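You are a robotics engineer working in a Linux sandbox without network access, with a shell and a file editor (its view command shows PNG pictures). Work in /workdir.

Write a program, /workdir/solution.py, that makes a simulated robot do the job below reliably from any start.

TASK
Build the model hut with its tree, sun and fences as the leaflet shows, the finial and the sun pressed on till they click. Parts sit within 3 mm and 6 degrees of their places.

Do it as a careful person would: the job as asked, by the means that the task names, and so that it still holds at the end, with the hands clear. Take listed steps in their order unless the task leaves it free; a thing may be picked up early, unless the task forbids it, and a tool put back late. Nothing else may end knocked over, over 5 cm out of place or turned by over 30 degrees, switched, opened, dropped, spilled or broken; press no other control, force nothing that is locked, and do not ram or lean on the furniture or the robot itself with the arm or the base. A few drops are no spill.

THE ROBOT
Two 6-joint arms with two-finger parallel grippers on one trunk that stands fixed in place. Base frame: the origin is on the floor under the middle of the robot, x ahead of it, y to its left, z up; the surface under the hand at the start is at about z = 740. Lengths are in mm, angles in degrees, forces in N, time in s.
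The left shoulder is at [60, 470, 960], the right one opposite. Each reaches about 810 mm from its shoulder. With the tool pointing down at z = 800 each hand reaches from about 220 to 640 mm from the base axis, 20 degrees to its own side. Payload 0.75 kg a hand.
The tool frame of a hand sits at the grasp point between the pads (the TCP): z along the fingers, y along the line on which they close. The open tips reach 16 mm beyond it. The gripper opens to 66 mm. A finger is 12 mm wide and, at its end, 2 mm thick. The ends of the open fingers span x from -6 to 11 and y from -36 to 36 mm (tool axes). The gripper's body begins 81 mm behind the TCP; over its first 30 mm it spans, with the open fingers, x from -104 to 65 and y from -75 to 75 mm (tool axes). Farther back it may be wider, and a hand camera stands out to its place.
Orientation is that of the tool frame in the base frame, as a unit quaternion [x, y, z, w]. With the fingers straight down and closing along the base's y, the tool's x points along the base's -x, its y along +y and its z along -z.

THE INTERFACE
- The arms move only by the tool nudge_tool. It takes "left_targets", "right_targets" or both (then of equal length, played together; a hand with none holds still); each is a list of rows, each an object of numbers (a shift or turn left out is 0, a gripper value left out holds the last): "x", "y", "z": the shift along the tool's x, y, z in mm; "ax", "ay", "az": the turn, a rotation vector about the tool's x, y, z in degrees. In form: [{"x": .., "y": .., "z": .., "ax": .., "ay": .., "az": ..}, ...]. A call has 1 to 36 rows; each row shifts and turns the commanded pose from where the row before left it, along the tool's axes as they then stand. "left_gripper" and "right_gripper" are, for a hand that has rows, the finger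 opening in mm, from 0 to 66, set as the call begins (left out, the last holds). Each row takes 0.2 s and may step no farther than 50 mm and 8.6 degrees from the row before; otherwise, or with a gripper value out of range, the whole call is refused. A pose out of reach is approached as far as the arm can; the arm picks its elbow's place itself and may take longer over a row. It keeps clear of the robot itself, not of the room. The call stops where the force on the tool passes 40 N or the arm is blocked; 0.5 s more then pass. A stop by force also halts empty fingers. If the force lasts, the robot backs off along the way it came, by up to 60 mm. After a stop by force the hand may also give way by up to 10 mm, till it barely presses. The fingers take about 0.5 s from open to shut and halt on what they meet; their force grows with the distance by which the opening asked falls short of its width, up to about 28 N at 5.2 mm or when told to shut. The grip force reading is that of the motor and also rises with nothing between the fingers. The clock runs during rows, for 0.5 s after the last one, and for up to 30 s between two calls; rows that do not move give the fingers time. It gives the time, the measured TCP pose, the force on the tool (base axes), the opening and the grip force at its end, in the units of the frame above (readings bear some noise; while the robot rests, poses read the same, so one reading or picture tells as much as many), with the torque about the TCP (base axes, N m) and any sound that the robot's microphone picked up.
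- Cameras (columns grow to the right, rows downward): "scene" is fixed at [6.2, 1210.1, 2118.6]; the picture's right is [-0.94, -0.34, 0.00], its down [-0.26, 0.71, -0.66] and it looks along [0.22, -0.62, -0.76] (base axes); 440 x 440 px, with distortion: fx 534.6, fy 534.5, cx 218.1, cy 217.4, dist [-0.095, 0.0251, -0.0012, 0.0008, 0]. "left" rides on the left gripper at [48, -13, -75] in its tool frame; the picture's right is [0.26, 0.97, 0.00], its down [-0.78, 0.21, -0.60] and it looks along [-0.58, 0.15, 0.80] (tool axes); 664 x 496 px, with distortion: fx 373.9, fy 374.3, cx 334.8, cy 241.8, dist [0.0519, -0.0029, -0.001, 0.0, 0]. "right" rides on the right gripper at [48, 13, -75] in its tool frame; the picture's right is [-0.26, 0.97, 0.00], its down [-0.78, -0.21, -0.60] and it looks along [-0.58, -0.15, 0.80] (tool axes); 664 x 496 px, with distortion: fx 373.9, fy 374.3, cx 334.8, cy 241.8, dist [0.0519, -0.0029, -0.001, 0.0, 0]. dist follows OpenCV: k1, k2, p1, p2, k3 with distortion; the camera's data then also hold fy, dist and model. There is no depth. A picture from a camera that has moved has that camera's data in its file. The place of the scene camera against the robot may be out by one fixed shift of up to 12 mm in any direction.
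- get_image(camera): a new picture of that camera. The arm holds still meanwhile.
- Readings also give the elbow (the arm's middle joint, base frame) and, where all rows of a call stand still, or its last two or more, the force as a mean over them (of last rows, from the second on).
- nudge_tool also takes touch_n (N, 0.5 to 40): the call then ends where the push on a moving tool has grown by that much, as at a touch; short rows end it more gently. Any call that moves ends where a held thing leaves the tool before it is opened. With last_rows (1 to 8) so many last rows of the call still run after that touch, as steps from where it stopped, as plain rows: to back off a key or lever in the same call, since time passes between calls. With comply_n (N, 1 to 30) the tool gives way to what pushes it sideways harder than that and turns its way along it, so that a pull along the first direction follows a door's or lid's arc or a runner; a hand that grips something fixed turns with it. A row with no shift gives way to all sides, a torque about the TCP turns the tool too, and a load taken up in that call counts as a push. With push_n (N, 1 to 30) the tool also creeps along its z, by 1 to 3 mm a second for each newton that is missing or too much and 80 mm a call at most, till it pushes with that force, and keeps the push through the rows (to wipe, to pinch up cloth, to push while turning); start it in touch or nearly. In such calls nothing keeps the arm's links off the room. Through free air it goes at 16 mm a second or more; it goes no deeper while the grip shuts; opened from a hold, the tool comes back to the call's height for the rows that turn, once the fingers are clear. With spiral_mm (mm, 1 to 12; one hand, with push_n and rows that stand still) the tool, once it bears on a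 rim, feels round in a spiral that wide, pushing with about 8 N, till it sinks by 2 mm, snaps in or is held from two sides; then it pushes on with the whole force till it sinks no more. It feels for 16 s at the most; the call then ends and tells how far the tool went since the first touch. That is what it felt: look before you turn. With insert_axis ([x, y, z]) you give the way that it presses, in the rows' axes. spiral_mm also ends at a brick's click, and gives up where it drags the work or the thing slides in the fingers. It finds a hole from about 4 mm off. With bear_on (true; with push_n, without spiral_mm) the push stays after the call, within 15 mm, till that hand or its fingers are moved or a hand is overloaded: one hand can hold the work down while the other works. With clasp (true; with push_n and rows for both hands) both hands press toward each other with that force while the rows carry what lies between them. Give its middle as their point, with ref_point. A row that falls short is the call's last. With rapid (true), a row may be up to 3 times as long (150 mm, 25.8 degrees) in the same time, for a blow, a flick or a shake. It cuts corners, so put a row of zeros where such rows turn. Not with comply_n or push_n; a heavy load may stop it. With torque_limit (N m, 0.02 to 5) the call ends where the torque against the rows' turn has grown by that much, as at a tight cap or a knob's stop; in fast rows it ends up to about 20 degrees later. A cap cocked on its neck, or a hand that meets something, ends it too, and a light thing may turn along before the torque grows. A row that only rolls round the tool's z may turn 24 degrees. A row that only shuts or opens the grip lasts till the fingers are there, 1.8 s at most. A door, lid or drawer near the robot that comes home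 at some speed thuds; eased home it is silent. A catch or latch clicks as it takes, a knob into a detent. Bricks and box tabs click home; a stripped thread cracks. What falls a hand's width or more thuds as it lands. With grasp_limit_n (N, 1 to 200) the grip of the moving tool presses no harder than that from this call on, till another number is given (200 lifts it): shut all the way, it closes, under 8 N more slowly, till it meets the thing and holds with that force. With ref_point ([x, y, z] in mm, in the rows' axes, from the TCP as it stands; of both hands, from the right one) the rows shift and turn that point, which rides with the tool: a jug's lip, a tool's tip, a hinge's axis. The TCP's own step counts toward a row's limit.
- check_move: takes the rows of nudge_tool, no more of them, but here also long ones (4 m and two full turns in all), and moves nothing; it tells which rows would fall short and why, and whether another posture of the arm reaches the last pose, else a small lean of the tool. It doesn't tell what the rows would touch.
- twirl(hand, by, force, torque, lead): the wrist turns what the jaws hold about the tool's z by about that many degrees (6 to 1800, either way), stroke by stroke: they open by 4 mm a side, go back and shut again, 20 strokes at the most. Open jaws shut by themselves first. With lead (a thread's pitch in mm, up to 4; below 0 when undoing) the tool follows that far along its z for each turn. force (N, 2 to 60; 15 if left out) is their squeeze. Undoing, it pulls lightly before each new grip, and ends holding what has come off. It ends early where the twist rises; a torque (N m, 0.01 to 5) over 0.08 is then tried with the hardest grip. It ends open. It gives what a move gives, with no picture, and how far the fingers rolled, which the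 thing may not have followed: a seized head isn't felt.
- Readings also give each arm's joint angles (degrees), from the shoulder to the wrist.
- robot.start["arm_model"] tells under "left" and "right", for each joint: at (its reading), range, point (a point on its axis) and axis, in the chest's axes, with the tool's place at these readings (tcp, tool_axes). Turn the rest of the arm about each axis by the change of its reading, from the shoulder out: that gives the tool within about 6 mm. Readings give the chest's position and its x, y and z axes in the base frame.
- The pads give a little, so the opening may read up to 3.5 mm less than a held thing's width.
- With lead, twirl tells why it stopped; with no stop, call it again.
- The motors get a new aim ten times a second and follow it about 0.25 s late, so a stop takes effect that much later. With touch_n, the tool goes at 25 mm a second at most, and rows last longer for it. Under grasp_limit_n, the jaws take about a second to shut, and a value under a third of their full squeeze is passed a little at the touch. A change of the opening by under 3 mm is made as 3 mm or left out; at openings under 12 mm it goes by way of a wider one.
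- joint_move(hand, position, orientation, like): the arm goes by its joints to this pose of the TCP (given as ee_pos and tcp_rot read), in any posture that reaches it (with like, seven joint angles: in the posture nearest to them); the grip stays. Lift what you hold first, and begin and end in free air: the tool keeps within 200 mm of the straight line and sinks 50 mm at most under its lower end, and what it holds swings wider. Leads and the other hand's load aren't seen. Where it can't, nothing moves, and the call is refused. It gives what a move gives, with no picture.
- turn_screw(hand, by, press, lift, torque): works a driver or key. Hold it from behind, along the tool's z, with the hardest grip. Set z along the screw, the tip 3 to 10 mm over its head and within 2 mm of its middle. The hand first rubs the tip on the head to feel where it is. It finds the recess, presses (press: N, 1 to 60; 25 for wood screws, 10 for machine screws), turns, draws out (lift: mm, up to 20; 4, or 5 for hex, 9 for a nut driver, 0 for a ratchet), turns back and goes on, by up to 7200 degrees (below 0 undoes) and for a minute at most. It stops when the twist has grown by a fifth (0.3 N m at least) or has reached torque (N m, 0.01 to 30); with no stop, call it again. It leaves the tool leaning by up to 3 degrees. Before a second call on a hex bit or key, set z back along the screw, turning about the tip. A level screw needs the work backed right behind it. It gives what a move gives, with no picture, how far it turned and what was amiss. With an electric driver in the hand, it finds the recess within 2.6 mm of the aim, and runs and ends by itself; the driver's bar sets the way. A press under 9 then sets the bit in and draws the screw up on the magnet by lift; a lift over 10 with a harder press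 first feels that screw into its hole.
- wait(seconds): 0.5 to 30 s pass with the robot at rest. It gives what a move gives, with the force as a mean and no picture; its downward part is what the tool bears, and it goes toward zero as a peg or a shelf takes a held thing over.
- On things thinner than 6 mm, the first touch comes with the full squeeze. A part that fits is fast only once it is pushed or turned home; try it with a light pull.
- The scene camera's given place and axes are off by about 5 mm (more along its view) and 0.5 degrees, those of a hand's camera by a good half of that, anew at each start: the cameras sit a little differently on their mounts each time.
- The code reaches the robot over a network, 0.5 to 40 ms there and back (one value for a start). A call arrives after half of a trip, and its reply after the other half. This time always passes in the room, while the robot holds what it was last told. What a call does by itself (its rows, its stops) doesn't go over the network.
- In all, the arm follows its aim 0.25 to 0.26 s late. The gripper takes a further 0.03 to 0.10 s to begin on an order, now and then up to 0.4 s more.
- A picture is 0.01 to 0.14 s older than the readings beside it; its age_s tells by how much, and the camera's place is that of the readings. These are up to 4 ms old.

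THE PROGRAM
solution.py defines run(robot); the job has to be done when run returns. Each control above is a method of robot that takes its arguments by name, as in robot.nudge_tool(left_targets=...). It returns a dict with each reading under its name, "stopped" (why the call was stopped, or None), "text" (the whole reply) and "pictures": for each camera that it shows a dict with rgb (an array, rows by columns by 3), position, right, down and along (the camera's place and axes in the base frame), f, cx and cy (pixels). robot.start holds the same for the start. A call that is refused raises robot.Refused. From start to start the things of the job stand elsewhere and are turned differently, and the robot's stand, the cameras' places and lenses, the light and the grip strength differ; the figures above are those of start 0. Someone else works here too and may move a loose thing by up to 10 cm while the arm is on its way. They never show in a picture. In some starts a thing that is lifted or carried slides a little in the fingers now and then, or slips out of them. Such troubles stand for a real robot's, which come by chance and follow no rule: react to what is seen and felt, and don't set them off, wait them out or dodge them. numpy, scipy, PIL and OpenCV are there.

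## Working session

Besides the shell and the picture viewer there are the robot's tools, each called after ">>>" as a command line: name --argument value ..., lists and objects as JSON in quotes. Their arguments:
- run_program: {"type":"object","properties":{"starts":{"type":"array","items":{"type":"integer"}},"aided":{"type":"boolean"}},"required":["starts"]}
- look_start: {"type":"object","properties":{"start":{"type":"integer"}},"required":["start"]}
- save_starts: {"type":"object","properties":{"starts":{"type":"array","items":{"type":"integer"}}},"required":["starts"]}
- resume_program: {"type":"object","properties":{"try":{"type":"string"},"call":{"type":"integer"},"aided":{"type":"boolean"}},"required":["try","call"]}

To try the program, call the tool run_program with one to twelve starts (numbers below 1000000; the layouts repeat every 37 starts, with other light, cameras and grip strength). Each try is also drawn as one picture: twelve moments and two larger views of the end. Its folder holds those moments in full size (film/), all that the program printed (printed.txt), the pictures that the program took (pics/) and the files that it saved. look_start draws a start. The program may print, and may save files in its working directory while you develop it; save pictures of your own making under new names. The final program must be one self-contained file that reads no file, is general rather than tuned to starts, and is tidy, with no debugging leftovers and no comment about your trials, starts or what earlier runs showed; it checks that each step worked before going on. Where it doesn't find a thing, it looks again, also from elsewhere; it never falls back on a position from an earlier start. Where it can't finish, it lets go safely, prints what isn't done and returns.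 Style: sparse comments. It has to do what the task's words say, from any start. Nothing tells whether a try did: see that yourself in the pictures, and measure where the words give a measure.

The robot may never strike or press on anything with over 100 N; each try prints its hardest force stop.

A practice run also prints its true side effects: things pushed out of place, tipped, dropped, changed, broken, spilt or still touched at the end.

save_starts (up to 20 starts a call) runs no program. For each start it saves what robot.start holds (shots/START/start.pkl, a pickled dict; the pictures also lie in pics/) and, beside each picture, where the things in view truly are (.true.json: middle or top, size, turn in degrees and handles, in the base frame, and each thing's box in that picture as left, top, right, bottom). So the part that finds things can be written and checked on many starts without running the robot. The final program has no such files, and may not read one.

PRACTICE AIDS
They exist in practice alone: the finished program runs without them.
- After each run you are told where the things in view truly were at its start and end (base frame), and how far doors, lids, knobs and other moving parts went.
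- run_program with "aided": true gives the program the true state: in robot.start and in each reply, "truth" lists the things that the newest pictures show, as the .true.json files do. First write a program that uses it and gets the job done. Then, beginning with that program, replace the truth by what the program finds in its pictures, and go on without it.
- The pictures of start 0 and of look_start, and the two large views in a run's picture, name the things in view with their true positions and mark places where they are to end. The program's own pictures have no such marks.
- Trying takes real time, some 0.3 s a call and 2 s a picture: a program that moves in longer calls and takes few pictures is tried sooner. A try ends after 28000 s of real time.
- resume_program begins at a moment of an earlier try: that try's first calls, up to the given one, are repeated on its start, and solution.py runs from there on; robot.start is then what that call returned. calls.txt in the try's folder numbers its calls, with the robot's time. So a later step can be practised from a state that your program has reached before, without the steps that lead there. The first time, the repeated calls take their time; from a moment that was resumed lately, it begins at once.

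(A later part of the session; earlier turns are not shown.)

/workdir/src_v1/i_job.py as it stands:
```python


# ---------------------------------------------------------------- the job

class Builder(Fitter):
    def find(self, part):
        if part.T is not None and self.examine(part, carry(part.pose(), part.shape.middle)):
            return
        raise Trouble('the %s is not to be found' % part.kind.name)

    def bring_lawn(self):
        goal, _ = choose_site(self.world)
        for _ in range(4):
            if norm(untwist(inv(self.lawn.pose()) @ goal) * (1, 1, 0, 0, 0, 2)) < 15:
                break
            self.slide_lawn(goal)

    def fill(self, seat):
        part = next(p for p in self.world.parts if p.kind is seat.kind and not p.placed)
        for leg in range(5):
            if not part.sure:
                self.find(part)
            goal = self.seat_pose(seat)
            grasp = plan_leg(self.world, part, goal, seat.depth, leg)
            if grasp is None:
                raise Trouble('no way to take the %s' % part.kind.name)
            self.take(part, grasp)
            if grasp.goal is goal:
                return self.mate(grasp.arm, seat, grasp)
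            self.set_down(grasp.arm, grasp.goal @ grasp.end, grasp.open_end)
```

```bash
cd /workdir; cat src/e_site.py src/f_look.py
```

```text
# ---------------------------------------------------------------- where to build

def wrist_places(k):
    """Where the wrist can be, in the lawn's frame, while a part goes into seat k, and what each of these grasps costs."""
    seat, rows = SEATS[k], []
    built = [(s.kind.shape, inv(s.T)) for s in SEATS[:k + 1]]
    for grasp in grasps(seat.kind):
        hand = hand_balls(min(66, grasp.width + 8))
        for spin in seat.kind.spins if grasp.cost < 3 else ():
            T = seat.T @ spin @ grasp.tool
            balls = moved(T, hand)
            if balls[:, 2].min() > 3 and all(shape.distance(moved(back, balls), 2) > 1.2 for shape, back in built):
                rows.append((*carry(raised(T, seat.depth + 20), (0, 0, -HAND_LENGTH)), grasp.cost))
    return np.array(rows)


def site_costs(world, sites):
    """How awkward the building is with the lawn at each x, y and yaw."""
    total = np.zeros(len(sites))
    c, s = np.cos(sites[:, 2:] * DEG), np.sin(sites[:, 2:] * DEG)
    for k, seat in enumerate(SEATS):
        x, y, z, grasp_cost = wrist_places(k).T
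        tray = next(entry[1] for entry in PACKING if entry[0] is seat.kind)
        passing = {POST: 4, FENCE: 2.5, TRUNK: 2.5, POLE: 5}.get(seat.kind, 12 if seat.kind.turns else 1.2)
        costs = []
        for arm in world.arms:
            reach = np.sqrt((sites[:, :1] + c * x - s * y - arm.shoulder[0]) ** 2 + (sites[:, 1:2] + s * x + c * y - arm.shoulder[1]) ** 2
                            + (world.lawn.T[2, 3] + z - arm.shoulder[2]) ** 2)
            cost = grasp_cost + np.square(np.maximum(0, reach - 540) / 35) + 15 * (reach > STRETCH - 6)
            costs.append(cost.min(1) + passing * (arm.side != tray))
        total += np.min(costs, 0)
    return total


def slide_poses(start, goal):
    way = untwist(inv(start) @ goal)
    n = int(max(norm(way[:3]) / 12, norm(way[3:]) / 4)) + 1
    return [blend(start, goal, k / n) for k in range(n + 1)]


def slide_length(start, goal):
    return norm(untwist(inv(start) @ goal) * (1, 1, 0, 0, 0, 2))


def choose_site(world):
    """The pose to slide the lawn to."""
    start = world.lawn.pose()
    shifts = np.mgrid[-200:21:10, -140:141:10, -45:46:7.5].reshape(3, -1).T
    sites = shifts + (*start[:2, 3], heading(start[:3, 0]))
    front = min(carry(tray.pose(), tray.shape.points)[:, 0].min() for tray in world.trays.values())
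    front = min(front - 40, carry(start, LAWN.shape.points)[:, 0].min() - 1)
    kept = sites[:, 0] - np.abs(150 * np.cos(sites[:, 2] * DEG)) - np.abs(100 * np.sin(sites[:, 2] * DEG)) > front
    shifts, sites = shifts[kept], sites[kept]
    costs = site_costs(world, sites) + norm(shifts[:, :2]) / 100 + np.abs(shifts[:, 2]) / 15 + shifts.any(1)
    corners = rect(300, 200)
    rim = np.vstack([np.linspace(a, b, 20) for a, b in zip(corners, np.roll(corners, 1, 0))])
    rim = level(np.vstack([level(rim, z) for z in (-20, -10, 0)]), 0)
    obstacles = Obstacles(world, world.arms[0], [world.lawn], floor=0, alone=True)
    need = min(14, obstacles.gap(moved(start, rim)) - 1)
    for k in np.argsort(costs):
        goal = frame((*sites[k, :2], start[2, 3]), rz(sites[k, 2]))
        if all(obstacles.gap(moved(T, rim)) > need for T in slide_poses(goal, start)):
            return goal
    return start


def lawn_grip(world, goal):
    """The arm, its pose in the lawn's frame with a finger in each of two sockets, and how far it can slide the lawn."""
    poses, options = slide_poses(world.lawn.pose(), goal), []
    for arm in world.arms:
        obstacles = Obstacles(world, arm, [world.lawn], alone=True)
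        for rib, spin, lean in itertools.product(range(0, 360, 90), (90, -90), range(-24, 25, 8)):
            tool = frame((*HUT, -3), rz(rib)) @ frame((0, 42, 0), rz(spin) @ ry(-lean) @ DOWN) @ frame((-2.7, 0, 4 - FINGER_TIP))
            strains = []
            for T in [raised(poses[0], 40)] + poses:
                strains.append(strain(arm, T @ tool))
                if strains[-1] > 4 or obstacles.gap(moved(T @ tool, hand_balls(66))) < 8:
                    strains.pop()
                    break
            if len(strains) > min(3, len(poses)):
                cost = max(strains) + (lean / 16) ** 2 + 10 * (len(poses) + 1 - len(strains)) / len(poses)
                options.append((cost, arm, tool, poses[len(strains) - 2]))
    return min(options, key=lambda o: o[0])[1:] if options else None


# ---------------------------------------------------------------- passing parts on

def resting_poses(world, part, arms):
    """Upright poses on level places with room for a part, within easy reach of these arms."""
    kind, cloud = part.kind, part.shape.cloud[:, :3]
    front = min(carry(tray.pose(), tray.shape.points)[:, 0].min() for tray in world.trays.values())
    grid = np.mgrid[front + 10:600:10, -480:481:10].reshape(2, -1).T
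    cost = np.max([np.abs(norm(grid - arm.shoulder[:2]) - 420) for arm in arms], 0)
    bottom = cloud[:, 2].min()
    foot = cloud[(cloud[:, 2] < bottom + 0.1) & (norm(cloud[:, :2]) < (40 if kind.turns else 28))]
    rims = LAWN.shape.edges[LAWN.shape.edges[:, 12] == RIM]
    holes = [carry(world.lawn.pose(), np.vstack(np.linspace(rims[:, :3], rims[:, 3:6], 6)))] * bool(kind.turns or norm(foot[:, :2]).max() < 15)
    holes += [carry(world.trays[tray].pose() @ frame(at, rz(yaw)), other.shape.cloud[other.shape.cloud[:, 2] < 1, :3])
              for other, tray, at, yaw in PACKING if at[2] or other is LARGE_ROOF]
    holes = cKDTree(np.vstack(holes)[:, :2])
    foot, body = (np.vstack([P + step for step in level(circle(r, n=8), 0)]) for P, r in ((foot, 16 if kind is SUN else 7), (part.shape.points, 14)))
    obstacles = Obstacles(world, arms[0], [part, *world.boards], floor=0, alone=True)
    yaws = range(0, 180, 45) if kind.turns == 2 else (0, 45) if kind.turns else (0,)
    poses = []
    for place, yaw in itertools.product(grid[np.argsort(cost)], yaws):
        T = frame((*place, 0), rz(yaw))
        if any(norm(untwist(inv(T) @ other) * (1, 1, 0, 0, 0, 1)) < 35 for other in poses):
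            continue
        ground = ground_height(world, carry(T, foot)).min()
        T = raised(T, ground - bottom)
        if (ground_height(world, carry(T, body)).max() == ground and holes.query(carry(T, foot)[:, :2])[0].min() > 5
                and obstacles.gap(moved(T, part.shape.cloud)) > 16):
            poses.append(T)
            if len(poses) == 16 + 6 * len(yaws):
                break
    return poses


def cradle_poses(world, part):
    """Poses of a round part laid on its side in the mouth of an empty pocket."""
    height, _, width = part.kind.holds[0]
    others = Obstacles(world, world.arms[0], [part, *world.boards], floor=0, alone=True)
    poses = []
    for kind, tray, at, _ in PACKING:
        mouth = world.trays[tray].pose() @ frame((*at[:2], math.sqrt(width ** 2 / 4 - 100)))
        if kind in (POST, TRUNK) and others.gap(np.array([[*mouth[:3, 3], width / 2]])) > 8 and norm(mouth[:3, 3] - part.middle()) > 30:
            step = 90 if kind is POST and part.kind is not SUN else 45
            poses += [mouth @ turn(rz(yaw) @ ry(92)) @ frame((0, 0, -height)) for yaw in range(0, 360, step)]
    return poses


def plan_leg(world, part, goal, depth, rested=0):
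    """The next move of a part: to the goal itself, or to a rest from which it gets there better."""
    start = part.pose()
    tilt = angle(start[:3, 2], UP)
    best = None if part.kind is SUN and tilt > 5 else plan_move(world, part, start, goal, depth)
    least = best.cost if best else np.inf
    detour = 2.5 + 3 * rested + 10 * (part.shape.colour == 'yellow')
    if least < detour + 3:
        return best
    ends = [plan_move(world, part, T, T, depth) for T in (goal, start)]
    if ends[0] is None:
        return None
    routes = [(rest, goal, depth) for rest in resting_poses(world, part, [end.arm for end in ends if end])]
    if tilt > 45 and part.kind in (SUN, SMALL_CROWN):
        cradles = [(rest, frame(rest[:3, 3]), 0) for rest in cradle_poses(world, part)]
        routes = cradles if tilt > 125 else routes + cradles
    for k, (rest, end, depth) in enumerate(routes):
        if k >= 3 and least < detour + 4 + k / 2:
            break
        first = plan_move(world, part, start, rest)
        second = first and first.cost + detour < least and plan_move(world, part, rest, end, depth)
        if second and max(first.cost, second.cost) + detour < least:
            best, least = first, max(first.cost, second.cost) + detour
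    return best


# ---------------------------------------------------------------- looking

NUDGED = FLAT * (0.4, 0.4, 0, 0, 0, 0.15)
SETTLED = np.array([0.3, 0.3, 0.3, 0.5, 0.5, 1.0])
# Where each camera aims across the table, from how far, and with what tilt and roll.
OVERVIEW = {'left': [(70, 430, -5, 0), (70, 380, 0, -45), (240, 380, -20, 30), (400, 400, -25, 0), (400, 380, -15, 60), (560, 380, -20, -40)],
            'right': [(70, 400, 10, 0), (70, 340, 25, 45), (-100, 380, -10, -30), (-270, 400, -25, 0), (-270, 380, -15, -60), (-430, 380, -20, 40)]}


class Surveyor:
    """Moves the cameras about and keeps the world up to date."""

    def __init__(self, robot):
        self.robot, self.world = robot, World(robot)
        self.arms, self.lawn = self.world.arms, self.world.lawn
        self.rounds, self.random = 0, np.random.default_rng(1)

    def picture(self, arm):
        picture = Picture(arm, self.robot.get_image(camera=arm.side)['pictures'][arm.side])
        arm.q = picture.q
        return picture

    def travel(self, arm, q, gap=None):
        if q is None:
            raise Trouble('out of reach')
        self.checked(arm, arm.sweep(route(self.world, arm, q, max(gap or 0, arm.gap)), gap=gap, rest=1))

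    def reaches(self, arm, q):
        """Takes an empty hand to q if there is a way."""
        try:
            self.travel(arm, q, 66)
        except Trouble:
            return False
        return True

    def checked(self, arm, done):
        part = arm.held
        if part and arm.gap < 0.75 * arm.held_width - 1:
            arm.held = part.parent = part.T = None
            part.sure = False
            raise Trouble('the %s slipped out of the fingers' % part.kind.name)
        if not done:
            raise Trouble('the arm was stopped')

    def park(self, arm):
        q = arm.joints(frame((300, 470 * arm.sign, 1060), DOWN))
        if norm(q - arm.q) > 8:
            self.travel(arm, q)

    def overview(self, arm):
        """Pictures of an arm's half of the table, from other places each round."""
        self.park(arm.other)
        pictures = []
        for view in OVERVIEW[arm.side]:
            x, y, distance, tilt, roll = (470, *view) + self.random.normal(0, (30, 25, 15, 5, 20)) * (self.rounds > 1)
            target = np.array([x, y, TABLE + 20])
            R = rz(heading(target - arm.shoulder)) @ ry(-tilt) @ DOWN @ rz(roll)
            gaze = unit(np.array([-0.5, 0.135 * arm.sign, 0.86]))
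            if self.reaches(arm, arm.joints(frame(target - R @ (distance * gaze + arm.mount[:3, 3]), R))):
                pictures.append(self.picture(arm))
        if len(pictures) < 2:
            raise Trouble('the %s hand cannot look round' % arm.side)
        greys = np.vstack([p.table_colour() for p in pictures])
        arm.balance = np.median(greys / greys[:, 1:2], 0).astype(np.float32)
        for picture in pictures[:3]:
            self.world.see_fingers(picture)
        return pictures

    def locate(self, board, pictures):
        world = self.world
        if board.T is not None:
            world.loosen(board, 2 * NUDGED)
        if max(world.update(p, [board]).get(board, 0) for p in pictures) < board.kind.seen:
            world.find_board(board, pictures)
            for picture in pictures:
                world.update(picture, [board])
        if board.T is None:
            raise Trouble('the %s is not in sight' % board.kind.name)

    def confirm(self, part, pictures):
        """Tells whether the pictures show a part where it is taken to be."""
        world, support = self.world, []
        for picture in pictures if part.T is not None else ():
            saved = world.save()
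            world.loosen(part, SETTLED)
            support += world.align(picture, [part]).values()
            world.restore(saved)
        return bool(support) and np.sort(support)[-2:].mean() > part.kind.seen

    def survey(self):
        """Looks over the whole table, and closely at each part that is not where it is taken to be."""
        world, pictures = self.world, []
        self.rounds += 1
        self.park(self.arms[1])
        for arm in self.arms:
            taken = self.overview(arm)
            self.locate(self.lawn, taken[:3])
            self.locate(world.trays[arm.side], taken[1:])
            pictures += taken
        if world.leaflet is None:
            world.find_leaflet(pictures)
            for part, (_, side, at, yaw) in zip(world.parts, PACKING):
                world.put(part, world.trays[side].pose() @ frame(at, rz(yaw)), POCKET if at[2] else LOOSE, world.trays[side])
                part.sure = True
        bearing = [carrier for seat in world.filled for carrier in world.carriers(seat)]
        missing = [part for part in world.parts if part not in bearing and not (part.sure and self.confirm(part, pictures))]
        for part in missing:
            part.sure = False
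        for part in sorted(missing, key=lambda p: -p.shape.radius):
            self.search(part, pictures)

    def search(self, part, pictures):
        world = self.world
        leads = [place for _, place in likely_places(world, pictures, part)]
        if part.T is not None and all(norm(part.middle() - place) > 25 for place in leads):
            leads.insert(0 if part in world.filled.values() else 2, part.middle())
        if any(self.examine(part, place) for place in leads):
            world.filled = {seat: other for seat, other in world.filled.items() if other is not part}
        elif part in world.filled.values():
            part.sure = True
        else:
            part.parent = part.T = None

    def views(self, arm, place, distance, count, ignore=()):
        """Pictures of a place from several sides."""
        pictures, ways, liked = [], [], self.random.normal(0, 0.3, 3) * (self.rounds > 1)

        def wish(way):
            return abs(way[2] - 0.8) + way @ liked + sum(4 * max(0, 1 - angle(way, w) / 65) for w in ways)

        for _ in range(count):
            q = viewpoint(self.world, arm, place, distance, wish, ignore)
            if q is None:
                break
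            ways.append(unit(carry(arm.pose(q), arm.mount[:3, 3]) - place))
            if self.reaches(arm, q):
                pictures.append(self.picture(arm))
                self.world.update(pictures[-1], self.world.boards)
        return pictures

    def nearest_arm(self, place):
        arm = min(self.arms, key=lambda a: norm(a.shoulder - place))
        self.park(arm.other)
        return arm

    def examine(self, part, place):
        pictures = self.views(self.nearest_arm(place), place, 170 + part.shape.radius, 3, [part])
        part.sure = len(pictures) > 1 and identify(self.world, pictures, part, place)
        return part.sure

    def refit(self, pictures, part, sigma, axes=None, others=()):
        """Fits a part that may have shifted a little, or else a good deal; gives its mean support."""
        world, saved, best = self.world, self.world.save(), (-1, None)
        for widening in (1, 4, 10):
            world.loosen(part, widening * sigma, axes)
            for board in world.boards:
                world.loosen(board, min(widening, 2.5) * NUDGED)
            for other in others:
                world.loosen(other, 0.4 * min(widening, 5) * SETTLED)
            support = [world.update(p, [*world.boards, part, *others]).get(part) for p in pictures]
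            support = [s for s in support if s is not None] or [0]
            if np.mean(support) > best[0] + 0.008 * widening:
                best = np.mean(support), world.save()
            world.restore(saved)
            if min(support) > 0.75 or widening > 1 and best[0] > 0.75:
                break
        world.restore(best[1])
        return best[0]
```

```bash
cd /workdir; cat src/g_hand.py src/h_mate.py src/i_job.py
```

```text
# ---------------------------------------------------------------- handling

IN_HAND = np.array([1.2, 0.5, 1.2, 1.2, 3.0, 1.2])
SLIDE = np.array([0.5, 0.1, 0.5, 0.3, 1.2, 0.3])
DRAG_LEAD = np.array([5, 3, 4, 4, 7, 22])


class Handler(Surveyor):
    """Takes parts and sets them down."""

    def settle(self, arm, T, within=0.6, tries=3):
        for _ in range(tries):
            self.checked(arm, arm.line(T, rest=1))
            if norm((arm.pose()[:3, 3] - T[:3, 3]) * (1, 1, 0.5)) < within:
                break

    def see_held(self, arm, pictures=(), others=()):
        return self.refit([*pictures, self.picture(arm)], arm.held, SLIDE, arm.pose() @ frame(PAD), others)

    def close_on(self, part, grasp):
        arm, world = grasp.arm, self.world
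        self.park(arm.other)
        world.respin(part, grasp.start)
        T = part.pose() @ grasp.tool
        rise = clear_height(part.shape, part.pose(), T)
        self.travel(arm, arm.joints(frame(backwards(T) * rise) @ T), grasp.open_start)
        if self.refit([self.picture(arm)], part, 0.3 * SETTLED) < part.kind.seen:
            part.sure = False
            raise Trouble('the %s is not where it was' % part.kind.name)
        T = part.pose() @ grasp.tool
        self.settle(arm, frame(backwards(T) * (rise - 8)) @ T, min(1.5, (grasp.open_start - grasp.width) / 7))
        self.checked(arm, arm.line(frame(backwards(T) * 3) @ T, step=7))
        self.settle(arm, T, 1.0, 2)
        hold = inv(arm.pose()) @ part.pose()
        arm.grip(0, 5)
        if not -4 < arm.gap - grasp.width < 2.5:
            part.sure = False
            self.let_go(arm, grasp.open_start, rise)
            raise Trouble('the grip missed the %s' % part.kind.name)
        site = carry(grasp.tool, PAD)
        if part.kind.turns:
            hold = hold @ frame(site) @ turn(swing(hold[1, :3], grasp.tool[:3, 1]).T) @ frame(-site)
        hold[1, 3] -= carry(hold, site)[1]
        return hold

    def take(self, part, grasp):
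        arm, hold = grasp.arm, self.close_on(part, grasp)
        arm.taken_from, T = part.pose(), arm.pose()
        self.world.put(part, T @ hold, IN_HAND, arm, T @ frame(PAD))
        arm.held, arm.held_width = part, arm.gap
        self.checked(arm, arm.trace([raised(T, h) for h in (2, 5, 9, 13, 19, 27, 35, 42)], rest=1))
        self.see_held(arm)

    def let_go(self, arm, opening, rise):
        arm.grip(opening, 4)
        arm.held, T = None, arm.pose()
        way = [frame(backwards(T) * h) @ T for h in np.r_[1, 3, np.linspace(7, rise, int(rise / 7))]]
        arm.trace([P for P in way if arm.joints(P) is not None] or [T], rest=1)

    def set_down(self, arm, goal, opening):
        """Leaves the held part on a level place or in a cradle."""
        part, world = arm.held, self.world
        self.travel(arm, arm.joints(raised(goal, 25) @ inv(part.T)))
        self.see_held(arm)
        self.settle(arm, raised(goal, 4) @ inv(part.T))
        self.checked(arm, arm.line(raised(goal, -1.5) @ inv(part.T), step=1.5, rest=1, lead=0))
        rise = clear_height(part.shape, goal, arm.pose())
        place = frame(np.r_[part.pose()[:2, 3], goal[2, 3]], goal[:3, :3])
        world.put(part, place, (1, 1, 0.4, 0.3, 0.3, 2) if goal[2, 2] > 0.99 else (1, 1, 1, 6, 6, 0))
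        self.let_go(arm, opening, rise)
        part.sure = self.refit([self.picture(arm)], part, 0.3 * SETTLED) >= part.kind.seen

    def withdraw(self, arm):
        """Goes straight up till the hand and its load are in free air."""
        obstacles = Obstacles(self.world, arm, [arm.held], alone=True)
        for _ in range(7):
            T = frame(20 * (UP if arm.held else backwards(arm.pose()))) @ arm.pose()
            if obstacles.gap(arm.laden_balls()) > 12 or arm.joints(T) is None:
                break
            arm.line(T, step=6, rest=1)
            self.checked(arm, True)

    def put_away(self, arm):
        """Leaves the held part on a free spot, or else where it came from."""
        part, world = arm.held, self.world
        self.see_held(arm)
        obstacles, options = Obstacles(world, arm, [part], alone=True), [(50, arm.taken_from, min(66, arm.held_width + 8))]
        for rest, spin in itertools.product(resting_poses(world, part, [arm]), part.kind.spins):
            T = rest @ spin @ inv(part.T)
            cost = max(strain(arm, T), strain(arm, raised(T, 30)))
            if cost < min(option[0] for option in options) and T[2, 2] < -0.3:
                tight, opening = hand_room(obstacles, arm, T, arm.held_width, 40)
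                options.append((cost + tight, rest @ spin, opening))
        self.set_down(arm, *min(options, key=lambda o: o[0])[1:])

    def slide_lawn(self, goal):
        """Pinches the lawn between two sockets and slides it toward the goal."""
        world, lawn = self.world, self.lawn
        grip = lawn_grip(world, goal)
        if grip is None:
            return
        arm, tool, goal = grip
        self.park(arm.other)
        self.travel(arm, arm.joints(raised(lawn.pose(), 35) @ tool), 66)
        if self.refit([self.picture(arm)], lawn, NUDGED) < LAWN.seen:
            raise Trouble('the lawn is not where it was')
        for aside in (0, 0, 1, -1):
            self.settle(arm, raised(lawn.pose(), 13) @ tool)
            world.update(self.picture(arm), world.boards)
            self.settle(arm, raised(lawn.pose(), 10) @ tool @ frame((0, aside, 0)), 0.4)
            arm.line(raised(lawn.pose(), -1) @ tool @ frame((0, aside, 0)), step=2.5, rest=1, lead=0)
            if (arm.pose() @ inv(tool))[2, 3] < lawn.pose()[2, 3] + 3.5:
                break
        else:
            raise Trouble('the fingers missed the sockets')
        arm.grip(0, 3)
        lead = np.zeros(6)

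        def dragged():
            T = arm.pose() @ inv(tool)
            return frame((*T[:2, 3], goal[2, 3]), rz(heading(T[:3, 0])))

        for _ in range(8 + len(slide_poses(lawn.pose(), goal))):
            poses = slide_poses(dragged(), goal)[1:4]
            if slide_length(dragged(), goal) < 6 or not arm.trace([P @ tool for P in poses], lead=lead):
                break
            lead = np.clip(lead + 0.6 * (arm.joints(poses[-1] @ tool) - arm.q), -DRAG_LEAD, DRAG_LEAD)
        arm.follow([arm.q] * 2, lead=lead / 2)
        arm.follow([arm.q] * 2, lead=0)
        world.put(lawn, dragged(), FLAT * 3)
        self.let_go(arm, 66, 45)
        if world.update(self.picture(arm), world.boards).get(lawn, 0) < LAWN.seen:
            raise Trouble('the lawn did not follow the hand')
        self.views(arm, lawn.pose()[:3, 3], 330, 2)


# ---------------------------------------------------------------- putting parts in

# The way in: share of the tilt, the leading corner's distance from the seat's wall, and its height over the mouth.
HOVER, READY = (1, 1.8, 22), (1, 1.8, 2)
ENTRY = np.array([READY, (1, 1.8, -2), (1, -1.5, -3), (1, -1.5, -4), (0, -1.2, -6)])
ENTRY_ROWS = (4, 5, 1, 9)


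class Entry:
    """The poses of a part on its way into a seat, tipped so that one corner goes first and finds the seat's wall."""

    def __init__(self, seat, spin, bearing, scale=1.0, aside=(0, 0)):
        self.seat, self.spin, self.aside = seat, spin, np.r_[aside, 0]
        way = rz(bearing)[:2, 0]
        self.way = np.sign(way) if seat.kind.turns else way
        self.tilt = scale * seat.tilt

    def pose(self, goal, share, inward, height):
        corner = np.r_[self.way * self.seat.half, self.seat.kind.shape.points[:, 2].min()]
        shift = np.r_[self.way * (self.tilt > 0) * (inward if self.seat.over_peg else -inward), self.seat.depth + height]
        x, y = share * self.way * self.tilt
        return goal @ frame(corner + shift + self.aside, rot((-y, x, 0))) @ frame(-corner) @ self.spin


def astride(part, R):
    """The tool pose that sets the two fingertips astride a part's top."""
    top = carry(part.pose(), (0, 0, part.shape.points[:, 2].max() - 1.8))
    return frame(top - R @ (3.5 - np.clip(16 * R[2, 0], -4.5, 4.5), 0, FINGER_TIP), R)


class Fitter(Handler):
    """Puts held parts into their seats."""

    def entries(self, arm, seat, spin):
        """The ways in that the hand has room for, the easiest first."""
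        part, goal, options = arm.held, self.world.seat_pose(seat), []
        obstacles = Obstacles(self.world, arm, [part], alone=True)
        for scale in (1, 0.5, 0):
            for bearing in range(45, 405, 90 if seat.kind.turns else 45) if scale and seat.tilt.any() else (45,):
                entry = Entry(seat, spin, bearing, scale)
                tools = [entry.pose(goal, *stage) @ inv(part.T) for stage in (HOVER, ENTRY[3], (0, 0, -seat.depth))]
                if all(arm.joints(T) is not None for T in tools):
                    room = min(obstacles.gap(moved(T, hand_balls(arm.gap)), 8) for T in tools)
                    if room > 0.5:
                        options.append((max(strain(arm, T) for T in tools[:2]) + 3 / room + 4 * (1 - scale), entry))
        if not options:
            raise Trouble('no room for the hand')
        options.sort(key=lambda o: o[0])
        return [entry for cost, entry in options if cost < options[0][0] + 1.8]

    def post_observer(self, arm, part, seat, tools):
        """Brings the other hand's camera to where it sees the part and its seat from the side."""
        goal = self.world.seat_pose(seat)
        target = carry(goal, (0, 0, seat.depth + 10))
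        own = unit(carry(arm.pose(), arm.mount[:3, 3]) - target)
        facing = goal[:3, 1] * (part.kind.turns == 2)

        def wish(way):
            square = abs(way @ facing)
            return 3 * (way @ own) ** 2 + 4 * (way[2] - 0.45) ** 2 + 6 * max(0, square - 0.8, facing.any() * 0.4 - square)

        reserved = [arm.balls(arm.joints(T))[::3] + (0, 0, 0, 15) for T in tools if arm.joints(T) is not None]
        for distance in (170, 220, 280):
            q = viewpoint(self.world, arm.other, target, distance + 0.4 * part.shape.radius, wish, [part, *self.world.carriers(seat)], reserved)
            if self.reaches(arm.other, q):
                break

    def height(self, part, seat):
        return carry(inv(self.world.seat_pose(seat)), part.pose()[:3, 3])[2]

    def enter(self, arm, seat, entry):
        """One try at the seat; tells whether the part went down."""
        part, goal = arm.held, self.world.seat_pose(seat)

        def tool(*stage):
            return entry.pose(goal, *stage) @ inv(part.T)

        self.settle(arm, tool(1, 1.8, 5), 0.6, 2)
        self.settle(arm, tool(*READY), 0.5 if entry.tilt.all() else 0.25, 5)
        stages = np.vstack([np.linspace(a, b, n + 1)[1:] for (a, b), n in zip(itertools.pairwise(ENTRY), ENTRY_ROWS)])
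        self.checked(arm, arm.trace([tool(*stage) for stage in (stages if entry.tilt.any() else stages[:4])], lead=0, rest=1))
        entry.aside = np.zeros(3)
        for _ in range(12):
            height = self.height(part, seat)
            if height < 1.2:
                return True
            aim = max(height - (5 if height > seat.depth - 6 else 14), -2)
            self.checked(arm, arm.trace([tool(0, 0, h - seat.depth) for h in np.linspace(height, aim, 6)[1:]], lead=0, rest=1))
            if self.height(part, seat) > (height + aim) / 2 + 0.5:
                break
        return self.height(part, seat) < (6 if seat.clicks else 3)

    def mate(self, arm, seat, grasp):
        part, world = arm.held, self.world
        for attempt in range(10):
            entries = self.entries(arm, seat, grasp.end)
            entry, goal = entries[attempt % len(entries)], world.seat_pose(seat)
            tools = [entry.pose(goal, *stage) @ inv(part.T) for stage in (HOVER, READY, (0, 0, -seat.depth))]
            if attempt:
                self.checked(arm, arm.line(raised(arm.pose(), seat.depth + 12 - self.height(part, seat)), step=6))
                self.settle(arm, tools[0], 2, 1)
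            else:
                self.travel(arm, arm.joints(tools[0]))
                self.post_observer(arm, part, seat, tools + [other.pose(goal, *HOVER) @ inv(part.T) for other in entries[1:]])
            if self.see_held(arm, [self.picture(arm.other)], world.neighbours(seat)) < 0.4:
                raise Trouble('the %s does not sit in the fingers as it should' % part.kind.name)
            entry.aside = np.r_[(attempt >= 2) * 0.35 * math.sqrt(attempt) * rz(137.5 * attempt + 175)[:2, 0], 0]
            if self.enter(arm, seat, entry):
                break
        else:
            raise Trouble('the %s does not go in' % part.kind.name)
        place = world.seat_pose(seat) @ grasp.end
        world.put(part, raised(place, seat.clicks), SETTLED, self.lawn)
        self.let_go(arm, grasp.open_end, clear_height(part.shape, place, arm.pose()))
        part.sure = self.gauge(arm, part, seat) >= part.kind.seen
        if not self.adopt(seat):
            raise Trouble('the %s does not sit right' % part.kind.name)

    def gauge(self, arm, part, seat):
        pictures = [self.picture(arm.other), self.picture(arm)]
        return self.refit(pictures, part, 0.5 * SETTLED + seat.clicks * np.array([0.6, 0.6, 1, 0, 0, 0]), None, self.world.neighbours(seat))

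    def adopt(self, seat):
        """Counts a seat as filled if a part is known to sit in it."""
        world = self.world
        for part in world.loose():
            if part.kind is seat.kind and part.sure and seat not in world.filled and part.misfit(world.seat_pose(seat)) < 1 + seat.clicks:
                world.filled[seat] = part
                if part.parent is not self.lawn:
                    world.put(part, part.pose(), SETTLED, self.lawn)
        return seat in world.filled

    def press_pose(self, part, opening):
        """The arm and the tool pose for pressing a part, as near to upright as may be."""
        options = []
        for arm in self.arms:
            obstacles = Obstacles(self.world, arm, [part], alone=True)
            for yaw, lean in itertools.product(range(-90, 91, 30), range(-60, 61, 5)):
                T = astride(part, rz(heading(part.middle() - arm.shoulder) + yaw) @ ry(lean) @ DOWN)
                cost = strain(arm, raised(T, 22)) + (lean / 12) ** 2 + abs(yaw) / 90
                if cost < np.inf and obstacles.gap(moved(raised(T, -5), hand_balls(opening))) > 2:
                    options.append((cost, arm, T))
        if not options:
            raise Trouble('no way to press the %s' % part.kind.name)
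        return min(options, key=lambda o: o[0])[1:]

    def press(self, arm, T, firmness):
        """Pushes straight down from T, harder and harder, and steers against any drift to the side."""
        self.settle(arm, raised(T, 7))
        self.checked(arm, arm.line(T, step=2, lead=0))
        sideways = np.zeros(3)
        for force in range(6, 70, 4):
            lead = arm.lead_for(sideways - force * UP)
            done = arm.trace([T] * 2, lead=lead, rest=2)
            miss = (T - arm.pose())[:3, 3]
            sideways += miss * (1, 1, 0)
            if not done or arm.reply[arm.side + '_force'][2] > firmness or norm(miss) > 8:
                break
        arm.follow([arm.q], lead=lead / 2)
        for _ in range(2):
            if arm.line(raised(T, 22), step=5, rest=1):
                break

    def lock(self, seat):
        """Presses a part till it is seen to have snapped down."""
        part = self.world.filled[seat]
        opening = 0.6 * part.kind.holds[0][2] - 8.5
        for firmness in (24, 28, 32):
            arm, T = self.press_pose(part, opening)
            if norm(arm.pose()[:3, 3] - T[:3, 3]) > 100:
                self.park(arm.other)
            self.travel(arm, arm.joints(raised(T, 22)), opening)
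            self.post_observer(arm, part, seat, [T])
            self.gauge(arm, part, seat)
            before = self.height(part, seat)
            self.press(arm, astride(part, T[:3, :3]), firmness)
            if self.gauge(arm, part, seat) < part.kind.seen:
                raise Trouble('the %s is gone from its seat' % part.kind.name)
            if self.height(part, seat) < max(0.3, min(before - 0.6, 1)):
                return True
        return False


# ---------------------------------------------------------------- the job

class Builder(Fitter):
    def __init__(self, robot):
        super().__init__(robot)
        self.lawn_moves, self.locked = 0, {}

    def bring_lawn(self):
        goal = choose_site(self.world)
        while self.lawn_moves < 5 and slide_length(self.lawn.pose(), goal) > 15:
            self.lawn_moves += 1
            self.slide_lawn(goal)
        self.lawn_moves = 5

    def fill(self, seat):
        world = self.world
        self.locked.pop(seat, None)
        part = min((p for p in world.loose() if p.kind is seat.kind),
                   key=lambda p: (p.T is None, p.T is not None and p.parent is not None))
        for leg in range(5):
            if part.T is None or (part.kind.hollow or not part.sure) and not self.examine(part, part.middle()):
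                raise Trouble('the %s is not to be seen' % part.kind.name)
            goal = world.seat_pose(seat)
            grasp = plan_leg(world, part, goal, seat.depth, leg)
            if grasp is None:
                part.sure = False
                raise Trouble('no way to take the %s' % part.kind.name)
            self.take(part, grasp)
            if grasp.goal is goal:
                return self.mate(grasp.arm, seat, grasp)
            self.set_down(grasp.arm, grasp.goal @ grasp.end, grasp.open_end)
        raise Trouble('the %s cannot be brought to its seat' % part.kind.name)

    def inspect(self):
        """Measures the finished model from several sides."""
        world = self.world
        for at, z in ((HUT, 70), (POLE_AT, 90), (TREE_AT, 60), ((HUT[0], -80), 25)):
            place = carry(self.lawn.pose(), (*at, z))
            for picture in self.views(self.nearest_arm(place), place, 260, 2):
                for part in world.parts:
                    world.loosen(part, 0.5 * SETTLED)
                world.update(picture, [self.lawn, *world.parts])

    def clear_hands(self):
        for arm in self.arms:
            self.withdraw(arm)
        for arm in self.arms:
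            if arm.held:
                self.park(arm.other)
                self.put_away(arm)

    def build(self):
        self.clear_hands()
        self.survey()
        if not self.world.filled and self.lawn_moves < 5:
            self.bring_lawn()
        for seat in SEATS:
            if not self.adopt(seat):
                self.fill(seat)
            if seat.clicks and seat not in self.locked:
                self.locked[seat] = self.lock(seat)
        self.inspect()

    def finish(self):
        for arm in self.arms:
            try:
                self.withdraw(arm)
                if arm.held:
                    arm.send([raised(arm.command, -300)], touch_n=12)
                    self.let_go(arm, min(66, arm.gap + 12), 50)
                self.park(arm)
            except Trouble as trouble:
                print('The %s hand stays where it is: %s.' % (arm.side, trouble))

    def report(self):
        world, faults = self.world, []
        for seat in SEATS:
            if seat not in world.filled:
                faults.append('a %s is not in place' % seat.kind.name)
            elif world.filled[seat].misfit(self.lawn.pose() @ seat.T) > 1:
                faults.append('a %s sits askew' % seat.kind.name)
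            elif seat.clicks and not self.locked.get(seat):
                faults.append('the %s was not seen to click' % seat.kind.name)
        print('Not done: %s.' % '; '.join(faults) if faults else 'The model is built.')


def run(robot):
    builder, setbacks = Builder(robot), []
    while len(setbacks) < 20 and setbacks.count(len(builder.world.filled)) < 6:
        try:
            builder.build()
            break
        except (Trouble, robot.Refused) as trouble:
            print('Looking again: %s.' % trouble)
            setbacks.append(len(builder.world.filled))
    builder.finish()
    builder.report()
```

```bash
cd /workdir; cat src/z_debug.py; cat dev/lg.sh dev/b.sh dev/sub.py dev/lib.py dev/ex.py dev/q2.py dev/q.py
```

```text
import pickle, time, os, traceback, functools
np.set_printoptions(precision=2, suppress=True, linewidth=220)
LOG = open('log.txt', 'w', buffering=1); T0 = time.time(); COUNT = [0, 0]
def log(*a): print('%4d %4.0f' % (COUNT[1], time.time() - T0), *a, file=LOG)
def dump(w):
    ix = lambda p: None if p is None else ('a', w.arms.index(p)) if isinstance(p, Arm) else ('b', w.bodies.index(p))
    return dict(arms=[{k: (ix(v) if k == 'held' else {a: b for a, b in v.items() if a != 'pictures'} if k == 'reply' else v.copy() if hasattr(v, 'copy') else v) for k, v in vars(a).items() if k not in ('robot', 'other')} for a in w.arms],
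                bodies=[(ix(b.parent), b.T, (b in w.filled.values(), b.sure)) for b in w.bodies], filled={SEATS.index(s): w.bodies.index(p) for s, p in w.filled.items()}, cov=w.cov.copy(), leaflet=w.leaflet and w.leaflet[1])
def undump(w, d):
    ix = lambda p: None if p is None else (w.arms if p[0] == 'a' else w.bodies)[p[1]]
    for a, v in zip(w.arms, d['arms']): vars(a).update(v); a.held = ix(v['held']); a.par = a.par.copy()
    for b, (p, T, placed) in zip(w.bodies, d['bodies']): b.parent, b.T, (_, b.sure) = ix(p), T, placed or (False, False)
    w.filled = {SEATS[k]: w.bodies[i] for k, i in d.get('filled', {}).items()}
    w.cov = d['cov'].copy()
    if d['leaflet'] is not None: w.leaflet = (LEAFLET, d['leaflet'])
class Counting:
    def __init__(s, robot): s.r, s.start, s.Refused = robot, robot.start, robot.Refused
    def __getattr__(s, name):
        def call(**k):
            r = getattr(s.r, name)(**k); COUNT[1] += 1
            if name == 'get_image': s.image = r
            if name != 'get_image' and (r.get('stopped') or any(w in r['text'] for w in ('out of reach', 'click', 'thud', 'ound', 'crack'))):
                log('REPLY', r.get('stopped'), [l for l in r['text'].split('\n') if not l.startswith(('left_', 'right_', 'chest', 't:'))])
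            return r
        return call
os.makedirs('dbg', exist_ok=True)
_picture = Surveyor.picture
def picture(self, arm):
    p = _picture(self, arm); COUNT[0] += 1; p.n = COUNT[0]
    data = dict(self.robot.image['pictures'][arm.side]); data['rgb'] = cv2.imencode('.png', data['rgb'])[1]
    d = dump(self.world); d['cov'] = d['cov'].astype(np.float32)
    pickle.dump(dict(side=arm.side, data=data, state=d), open('dbg/%03d.pkl' % p.n, 'wb'))
    return p
Surveyor.picture = picture
def save_fit(w, p):
    if hasattr(p, 'n'): pickle.dump([(b.pose() if b.T is not None else None) for b in w.bodies] + [p.pose(), p.arm.eye()], open('dbg/%03d.fit' % p.n, 'wb'))
def short(name): return ''.join(w[0] for w in name.split()) if ' ' in name else name[:3]
_update = World.update
def update(self, p, bodies):
    r = _update(self, p, bodies); save_fit(self, p)
    log('   pic', getattr(p, 'n', 0), p.arm.side[0], ' '.join('%s:%.0f' % (short(b.kind.name), 100 * v) for b, v in r.items()))
    return r
World.update = update
def after(cls, name, note):
    f = getattr(cls, name)
    def g(self, *a, **k):
        r = f(self, *a, **k); note(self, r, *a, **k); return r
    setattr(cls, name, g)
def before(cls, name, note):
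    f = getattr(cls, name)
    def g(self, *a, **k):
        note(self, *a, **k); return f(self, *a, **k)
    setattr(cls, name, g)
def pose_text(T): return '%s yaw %.0f tilt %.1f' % (T[:3, 3].round(1), heading(T[:3, 0]), angle(T[:3, 2], UP))
def rel(self, seat, part, nominal=False):
    T = inv(self.lawn.pose() @ seat.T if nominal else self.world.seat_pose(seat)) @ part.pose(); yaw = heading(T[:3, 0]); k = part.kind.turns
    return untwist(T @ turn(rz(-round(yaw * k / 360) * 360 / k if k else -yaw)))
after(Surveyor, 'refit', lambda s, r, pics, *a, **k: [save_fit(s.world, p) for p in pics])
before(Handler, 'take', lambda s, part, g: log('TAKE', part.kind.name, g.arm.side, 'cost %.1f' % g.cost, 'lean %.0f' % angle(g.tool[:3, 2], -UP), carry(g.tool, PAD), g.width, g.open_start, g.open_end, 'from', pose_text(part.pose()), 'to', g.goal[:3, 3].round(), 'pic', COUNT[0] + 1))
after(Handler, 'take', lambda s, r, part, g: log(' held', g.arm.gap, untwist(part.T @ g.tool)))
after(Handler, 'set_down', lambda s, r, *a: log(' set down'))
before(Handler, 'put_away', lambda s, arm: log('PUT AWAY', arm.held.kind.name))
before(Handler, 'slide_lawn', lambda s, goal: log('SLIDE', pose_text(s.lawn.pose()), 'to', pose_text(goal)))
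after(Handler, 'slide_lawn', lambda s, r, goal: log(' slid', pose_text(s.lawn.pose())))
before(Surveyor, 'survey', lambda s: log('SURVEY', s.rounds + 1, 'pic', COUNT[0] + 1))
after(Surveyor, 'examine', lambda s, r, part, place: log('EXAMINE', part.kind.name, r, place.round(), pose_text(part.pose()) if part.T is not None else None, 'pic', COUNT[0]))
SEAT = [None]
def _seen(s, r, arm, pictures=(), others=()):
    seat = SEAT[0]
    if pictures: log(' sight %.2f' % r, 'hold', untwist(turn(DOWN) @ arm.held.T)[:3], 'rel', rel(s, seat, arm.held), 'seat', (inv(s.lawn.pose() @ seat.T) @ s.world.seat_pose(seat))[:3, 3], 'pic', COUNT[0])
    elif r < 0.6: log(' weak hold %.2f' % r, 'pic', COUNT[0])
after(Handler, 'see_held', _seen)
before(Fitter, 'mate', lambda s, arm, seat, g: SEAT.__setitem__(0, seat))
after(Fitter, 'enter', lambda s, r, arm, seat, e: log(' ENTER', short(seat.kind.name), r, e.way, e.tilt, rel(s, seat, arm.held)))
before(Fitter, 'press', lambda s, arm, T, f: log(' PRESS', arm.side, 'lean %.0f' % angle(T[:3, 2], -UP), f))
after(Fitter, 'lock', lambda s, r, seat: log('LOCK', r))
after(Fitter, 'gauge', lambda s, r, arm, part, seat: log('GAUGE', seat.kind.name, '%.2f' % r, rel(s, seat, part), 'misfit %.2f' % part.misfit(s.lawn.pose() @ seat.T), 'pic', COUNT[0]))
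after(Builder, 'inspect', lambda s, r: log('INSPECT', ' '.join('%s:%.2f' % (short(seat.kind.name), p.misfit(s.lawn.pose() @ seat.T)) for seat, p in s.world.filled.items())))
before(Builder, 'fill', lambda s, seat: checkpoint(s, 'seat%d' % SEATS.index(seat)))
before(Builder, 'lock', lambda s, seat: checkpoint(s, 'lock%d' % SEATS.index(seat)))
_build = Builder.build
def build(self):
    try: _build(self)
    except Exception as e:
        where = ' < '.join(f.name for f in traceback.extract_tb(e.__traceback__)[::-1] if f.name not in ('g', 'build'))
        log('TROUBLE', e, '|', where if isinstance(e, Trouble) else traceback.format_exc(), 'pic', COUNT[0]); checkpoint(self, 'trouble%d' % self.rounds); raise
Builder.build = build
TRACE = [None]
_enter = Fitter.enter
def enter(self, arm, seat, e):
    TRACE[0] = (self, seat)
    try: return _enter(self, arm, seat, e)
    finally: TRACE[0] = None
Fitter.enter = enter
def traced(arm, r, poses, **k):
    if TRACE[0] and arm.held:
        s, seat = TRACE[0]; S = inv(s.world.seat_pose(seat)); log('    at', rel(s, seat, arm.held), 'err', carry(S, arm.held.pose()[:3, 3]) - carry(S, (poses[-1] @ arm.held.T)[:3, 3]), 'F', arm.reply[arm.side + '_force'])
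    elif 'lead' in k and np.any(k['lead']): log('    lead', k['lead'], 'err', arm.pose()[:3, 3] - poses[-1][:3, 3], 'F', arm.reply.get(arm.side + '_mean force'), arm.reply[arm.side + '_force'], arm.gap)
after(Arm, 'trace', traced)
def checkpoint(self, name):
    d = dump(self.world); d['job'] = dict(rounds=self.rounds, lawn_moves=self.lawn_moves); d['locked'] = [SEATS.index(s) for s in self.locked]
    pickle.dump(d, open('dbg/%d.state' % COUNT[1], 'wb')); log('   CHECKPOINT', name, 'call', COUNT[1])
def resumed(robot, run, call, skip=True):
    c = Counting(robot); d = pickle.load(open('/workdir/runs/%s/dbg/%d.state' % (run, call), 'rb'))
    c.start = pickle.load(open('/workdir/shots/0/start.pkl', 'rb')); h = Builder(c); c.start = robot.start
    COUNT[1] = call; undump(h.world, d); vars(h).update(d.get('job', dict(rounds=1, lawn_moves=5))); h.locked = {SEATS[k]: True for k in d.get('locked', [11])}
    for a in h.arms: a.note(robot.start)
    if skip: h.survey = lambda f=h.survey, n=[]: f() if n else n.append(1)
    return h
_run = run
def run(robot): _run(Counting(robot))
def go_on(h):
    globals()['Builder'] = lambda robot: h
    _run(h.robot)
#!/bin/sh
# lg.sh run [grep pattern]
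grep -v '^.\{9\}    \(pic\|CHECK\)\|^.\{9\}     \(at\|lead\)' /workdir/runs/$1/log.txt | grep -E "${2:-.}" | cut -c1-${3:-200}
#!/bin/sh
cd /workdir; cat src/[a-s]_*.py src/z_debug.py src/$1 > solution.py; python -m py_compile solution.py && echo built
def sub(p,a,b):
    p='/workdir/src/'+p; s=open(p).read(); assert s.count(a)==1,(p,s.count(a),a); open(p,'w').write(s.replace(a,b))
def between(p,a,b,new):
    p='/workdir/src/'+p; s=open(p).read(); i=s.index(a); j=s.index(b,i) if b else len(s); open(p,'w').write(s[:i]+new+s[j:])
import sys,pickle,glob,time,os; sys.path.insert(0,'/workdir/dev')
from mont import mont
for f in sorted(glob.glob('/workdir/src/[a-s]_*.py')): exec(compile(open(f).read(),f,'exec'))
np.set_printoptions(precision=2,suppress=True,linewidth=200)
class Fake:
    def __init__(s,start): s.start=start
def overlay(w,pic,bodies=None,scale=1,crop=None):
    im=cv2.resize(pic.rgb[:,:,::-1],None,fx=scale,fy=scale,interpolation=cv2.INTER_CUBIC)
    for b in (w.known() if bodies is None else bodies):
        for u,v in (w.marks(pic,b,w.screens(pic,w.known())).uv+.5)*scale-.5: cv2.circle(im,(int(round(u*4)),int(round(v*4))),3,(255,0,255),-1,cv2.LINE_AA,2)
    return im if crop is None else im[crop[1]*scale:crop[3]*scale,crop[0]*scale:crop[2]*scale]
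def names(sup): return ' '.join('%s:%.2f'%(b.kind.name,v) for b,v in sup.items())
def pose_str(T): return '%s yaw %.1f tilt %.1f'%(T[:3,3].round(1),heading(T[:3,0]),angle(T[:3,2],UP))
_z=open('/workdir/src/z_debug.py').read()
exec(_z[_z.index('def dump'):_z.index('class Counting')])
def load(run,n,fit=True):
    d=pickle.load(open(f'/workdir/runs/{run}/dbg/{n:03d}.pkl','rb'))
    if d['data']['rgb'].ndim<3: d['data']['rgb']=cv2.imdecode(d['data']['rgb'],1)
    st={**d['state']['arms'][0]['reply'],'pictures':{'left':d['data'],'right':d['data']}}
    w=World(Fake(st)); undump(w,d['state']); w.cov=w.cov.astype(float); arm=w.arms[d['side']=='right']; p=Picture(arm,d['data'])
    f=f'/workdir/runs/{run}/dbg/{n:03d}.fit'
    if fit and os.path.exists(f):
        F=pickle.load(open(f,'rb'))
        for b,T in zip(w.bodies,F): b.parent,b.T=None,T
        p.pose=lambda: F[-2]
    return w,p
from lib import *
import re
def cases(runs,names):
    out=[]
    for run in runs:
        last=[]
        for l in open(f'/workdir/runs/{run}/log.txt'):
            m=re.search(r'   pic (\d+)',l)
            if m: last.append(int(m.group(1)))
            m=re.search(r'EXAMINE (.*?) (True|False) \[(.*?)\]',l)
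            if m and m.group(1) in names:
                ns=[n for n in sorted(set(last))[-3:] if n>prev] if out and out[-1][0]==run else sorted(set(last))[-3:]
                out.append((run,ns,m.group(1),np.array(m.group(3).split(),float)))
            if m: prev=last[-1]
    return out
def pictures(run,ns,name):
    try: w,_=load(run,ns[-1]+1,False)
    except Exception: w,_=load(run,ns[-1],False)
    pics=[]
    for n in ns:
        d=pickle.load(open(f'/workdir/runs/{run}/dbg/{n:03d}.pkl','rb')); d['data']['rgb']=cv2.imdecode(d['data']['rgb'],1)
        pics.append(Picture(w.arms[d['side']=='right'],d['data']))
    part=[b for b in w.parts if b.kind.name==name][0]; part.sure=False
    for a in w.arms: a.held=None
    return w,pics,part
def crop(w,p,part,at,half=50,sc=1.6,bodies=()):
    u,v=p.project(at[None])[0]; im=cv2.copyMakeBorder(overlay(w,p,bodies,sc),600,600,600,600,0); a,c=int(600+(v-half)*sc),int(600+(u-half)*sc)
    return im[a:a+int(2*half*sc),c:c+int(2*half*sc)].copy()
if __name__=='__main__':
    ims=[]
    for k,(run,ns,name,place) in enumerate(cases(sys.argv[2].split(','),sys.argv[1].split(','))):
        w,pics,part=pictures(run,ns,name)
        dk=[Patch(w,p,part,place).spotted for p in pics]
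        r=identify(w,pics,part,place)
        print(k,run,ns,name,r,part.middle().round(1) if r else '','tilt %.0f'%angle(part.pose()[:3,2],UP) if r else '',np.round(dk,2),flush=True)
        row=[crop(w,p,part,part.middle() if r else place,bodies=[part] if r else []) for p in pics]; row+=[row[0]*0]*(3-len(row)); cv2.putText(row[0],str(k),(4,18),0,.6,(0,0,255),2); ims+=row
    mont(ims,9,'v/a.png')
from lib import *
def state(run,name):
    w=load(run,1,False)[0]; undump(w,pickle.load(open(f'/workdir/runs/{run}/dbg/{name}.state','rb'))); return w
if __name__=='__main__':
  for run,c in (('022_start1',308),('022_start2',366)):
    w=state(run,c)
    for arm in w.arms:
        O=Obstacles(w,arm,[None],floor=TABLE+45); q=arm.joints(frame((300,470*arm.sign,1060),DOWN))
        print(arm.side,arm.q,arm.pose()[:3,3],O.gap(arm.balls()),Obstacles(w,arm,alone=True).gap(arm.balls()),q)
        print([round(O.gap(arm.balls(x)),1) for x in np.linspace(arm.q,q,12)])
        try: print(np.array(route(w,arm,q,66)))
        except Trouble as e: print(e)
from ex import *
ims=[]
for run,ns,name,place in [c for r in ('022_start2','022_start13','022_start14') for c in cases([r],['finial'])[:1]]:
    w,pics,part=pictures(run,ns,name); print([round(w.align(p,[part]).get(part,-1),2) for p in pics])
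    for p in pics:
        P=Patch(w,p,part,place); M=np.c_[np.eye(2),-P.origin]*P.zoom
        im=cv2.warpAffine(p.rgb[:,:,::-1].copy(),M,(100,100)); ims.append(np.hstack([im,np.dstack([P.mask*255,P.filled*128,cv2.warpAffine(p.mask('cream'),M,(100,100))*255]).astype(np.uint8)]))
        u,v=p.project(part.middle()[None])[0].astype(int); print(p.hsv[v,u-30:u+31:5].round(2).T)
mont(ims,3,'v/a.png',2)
```

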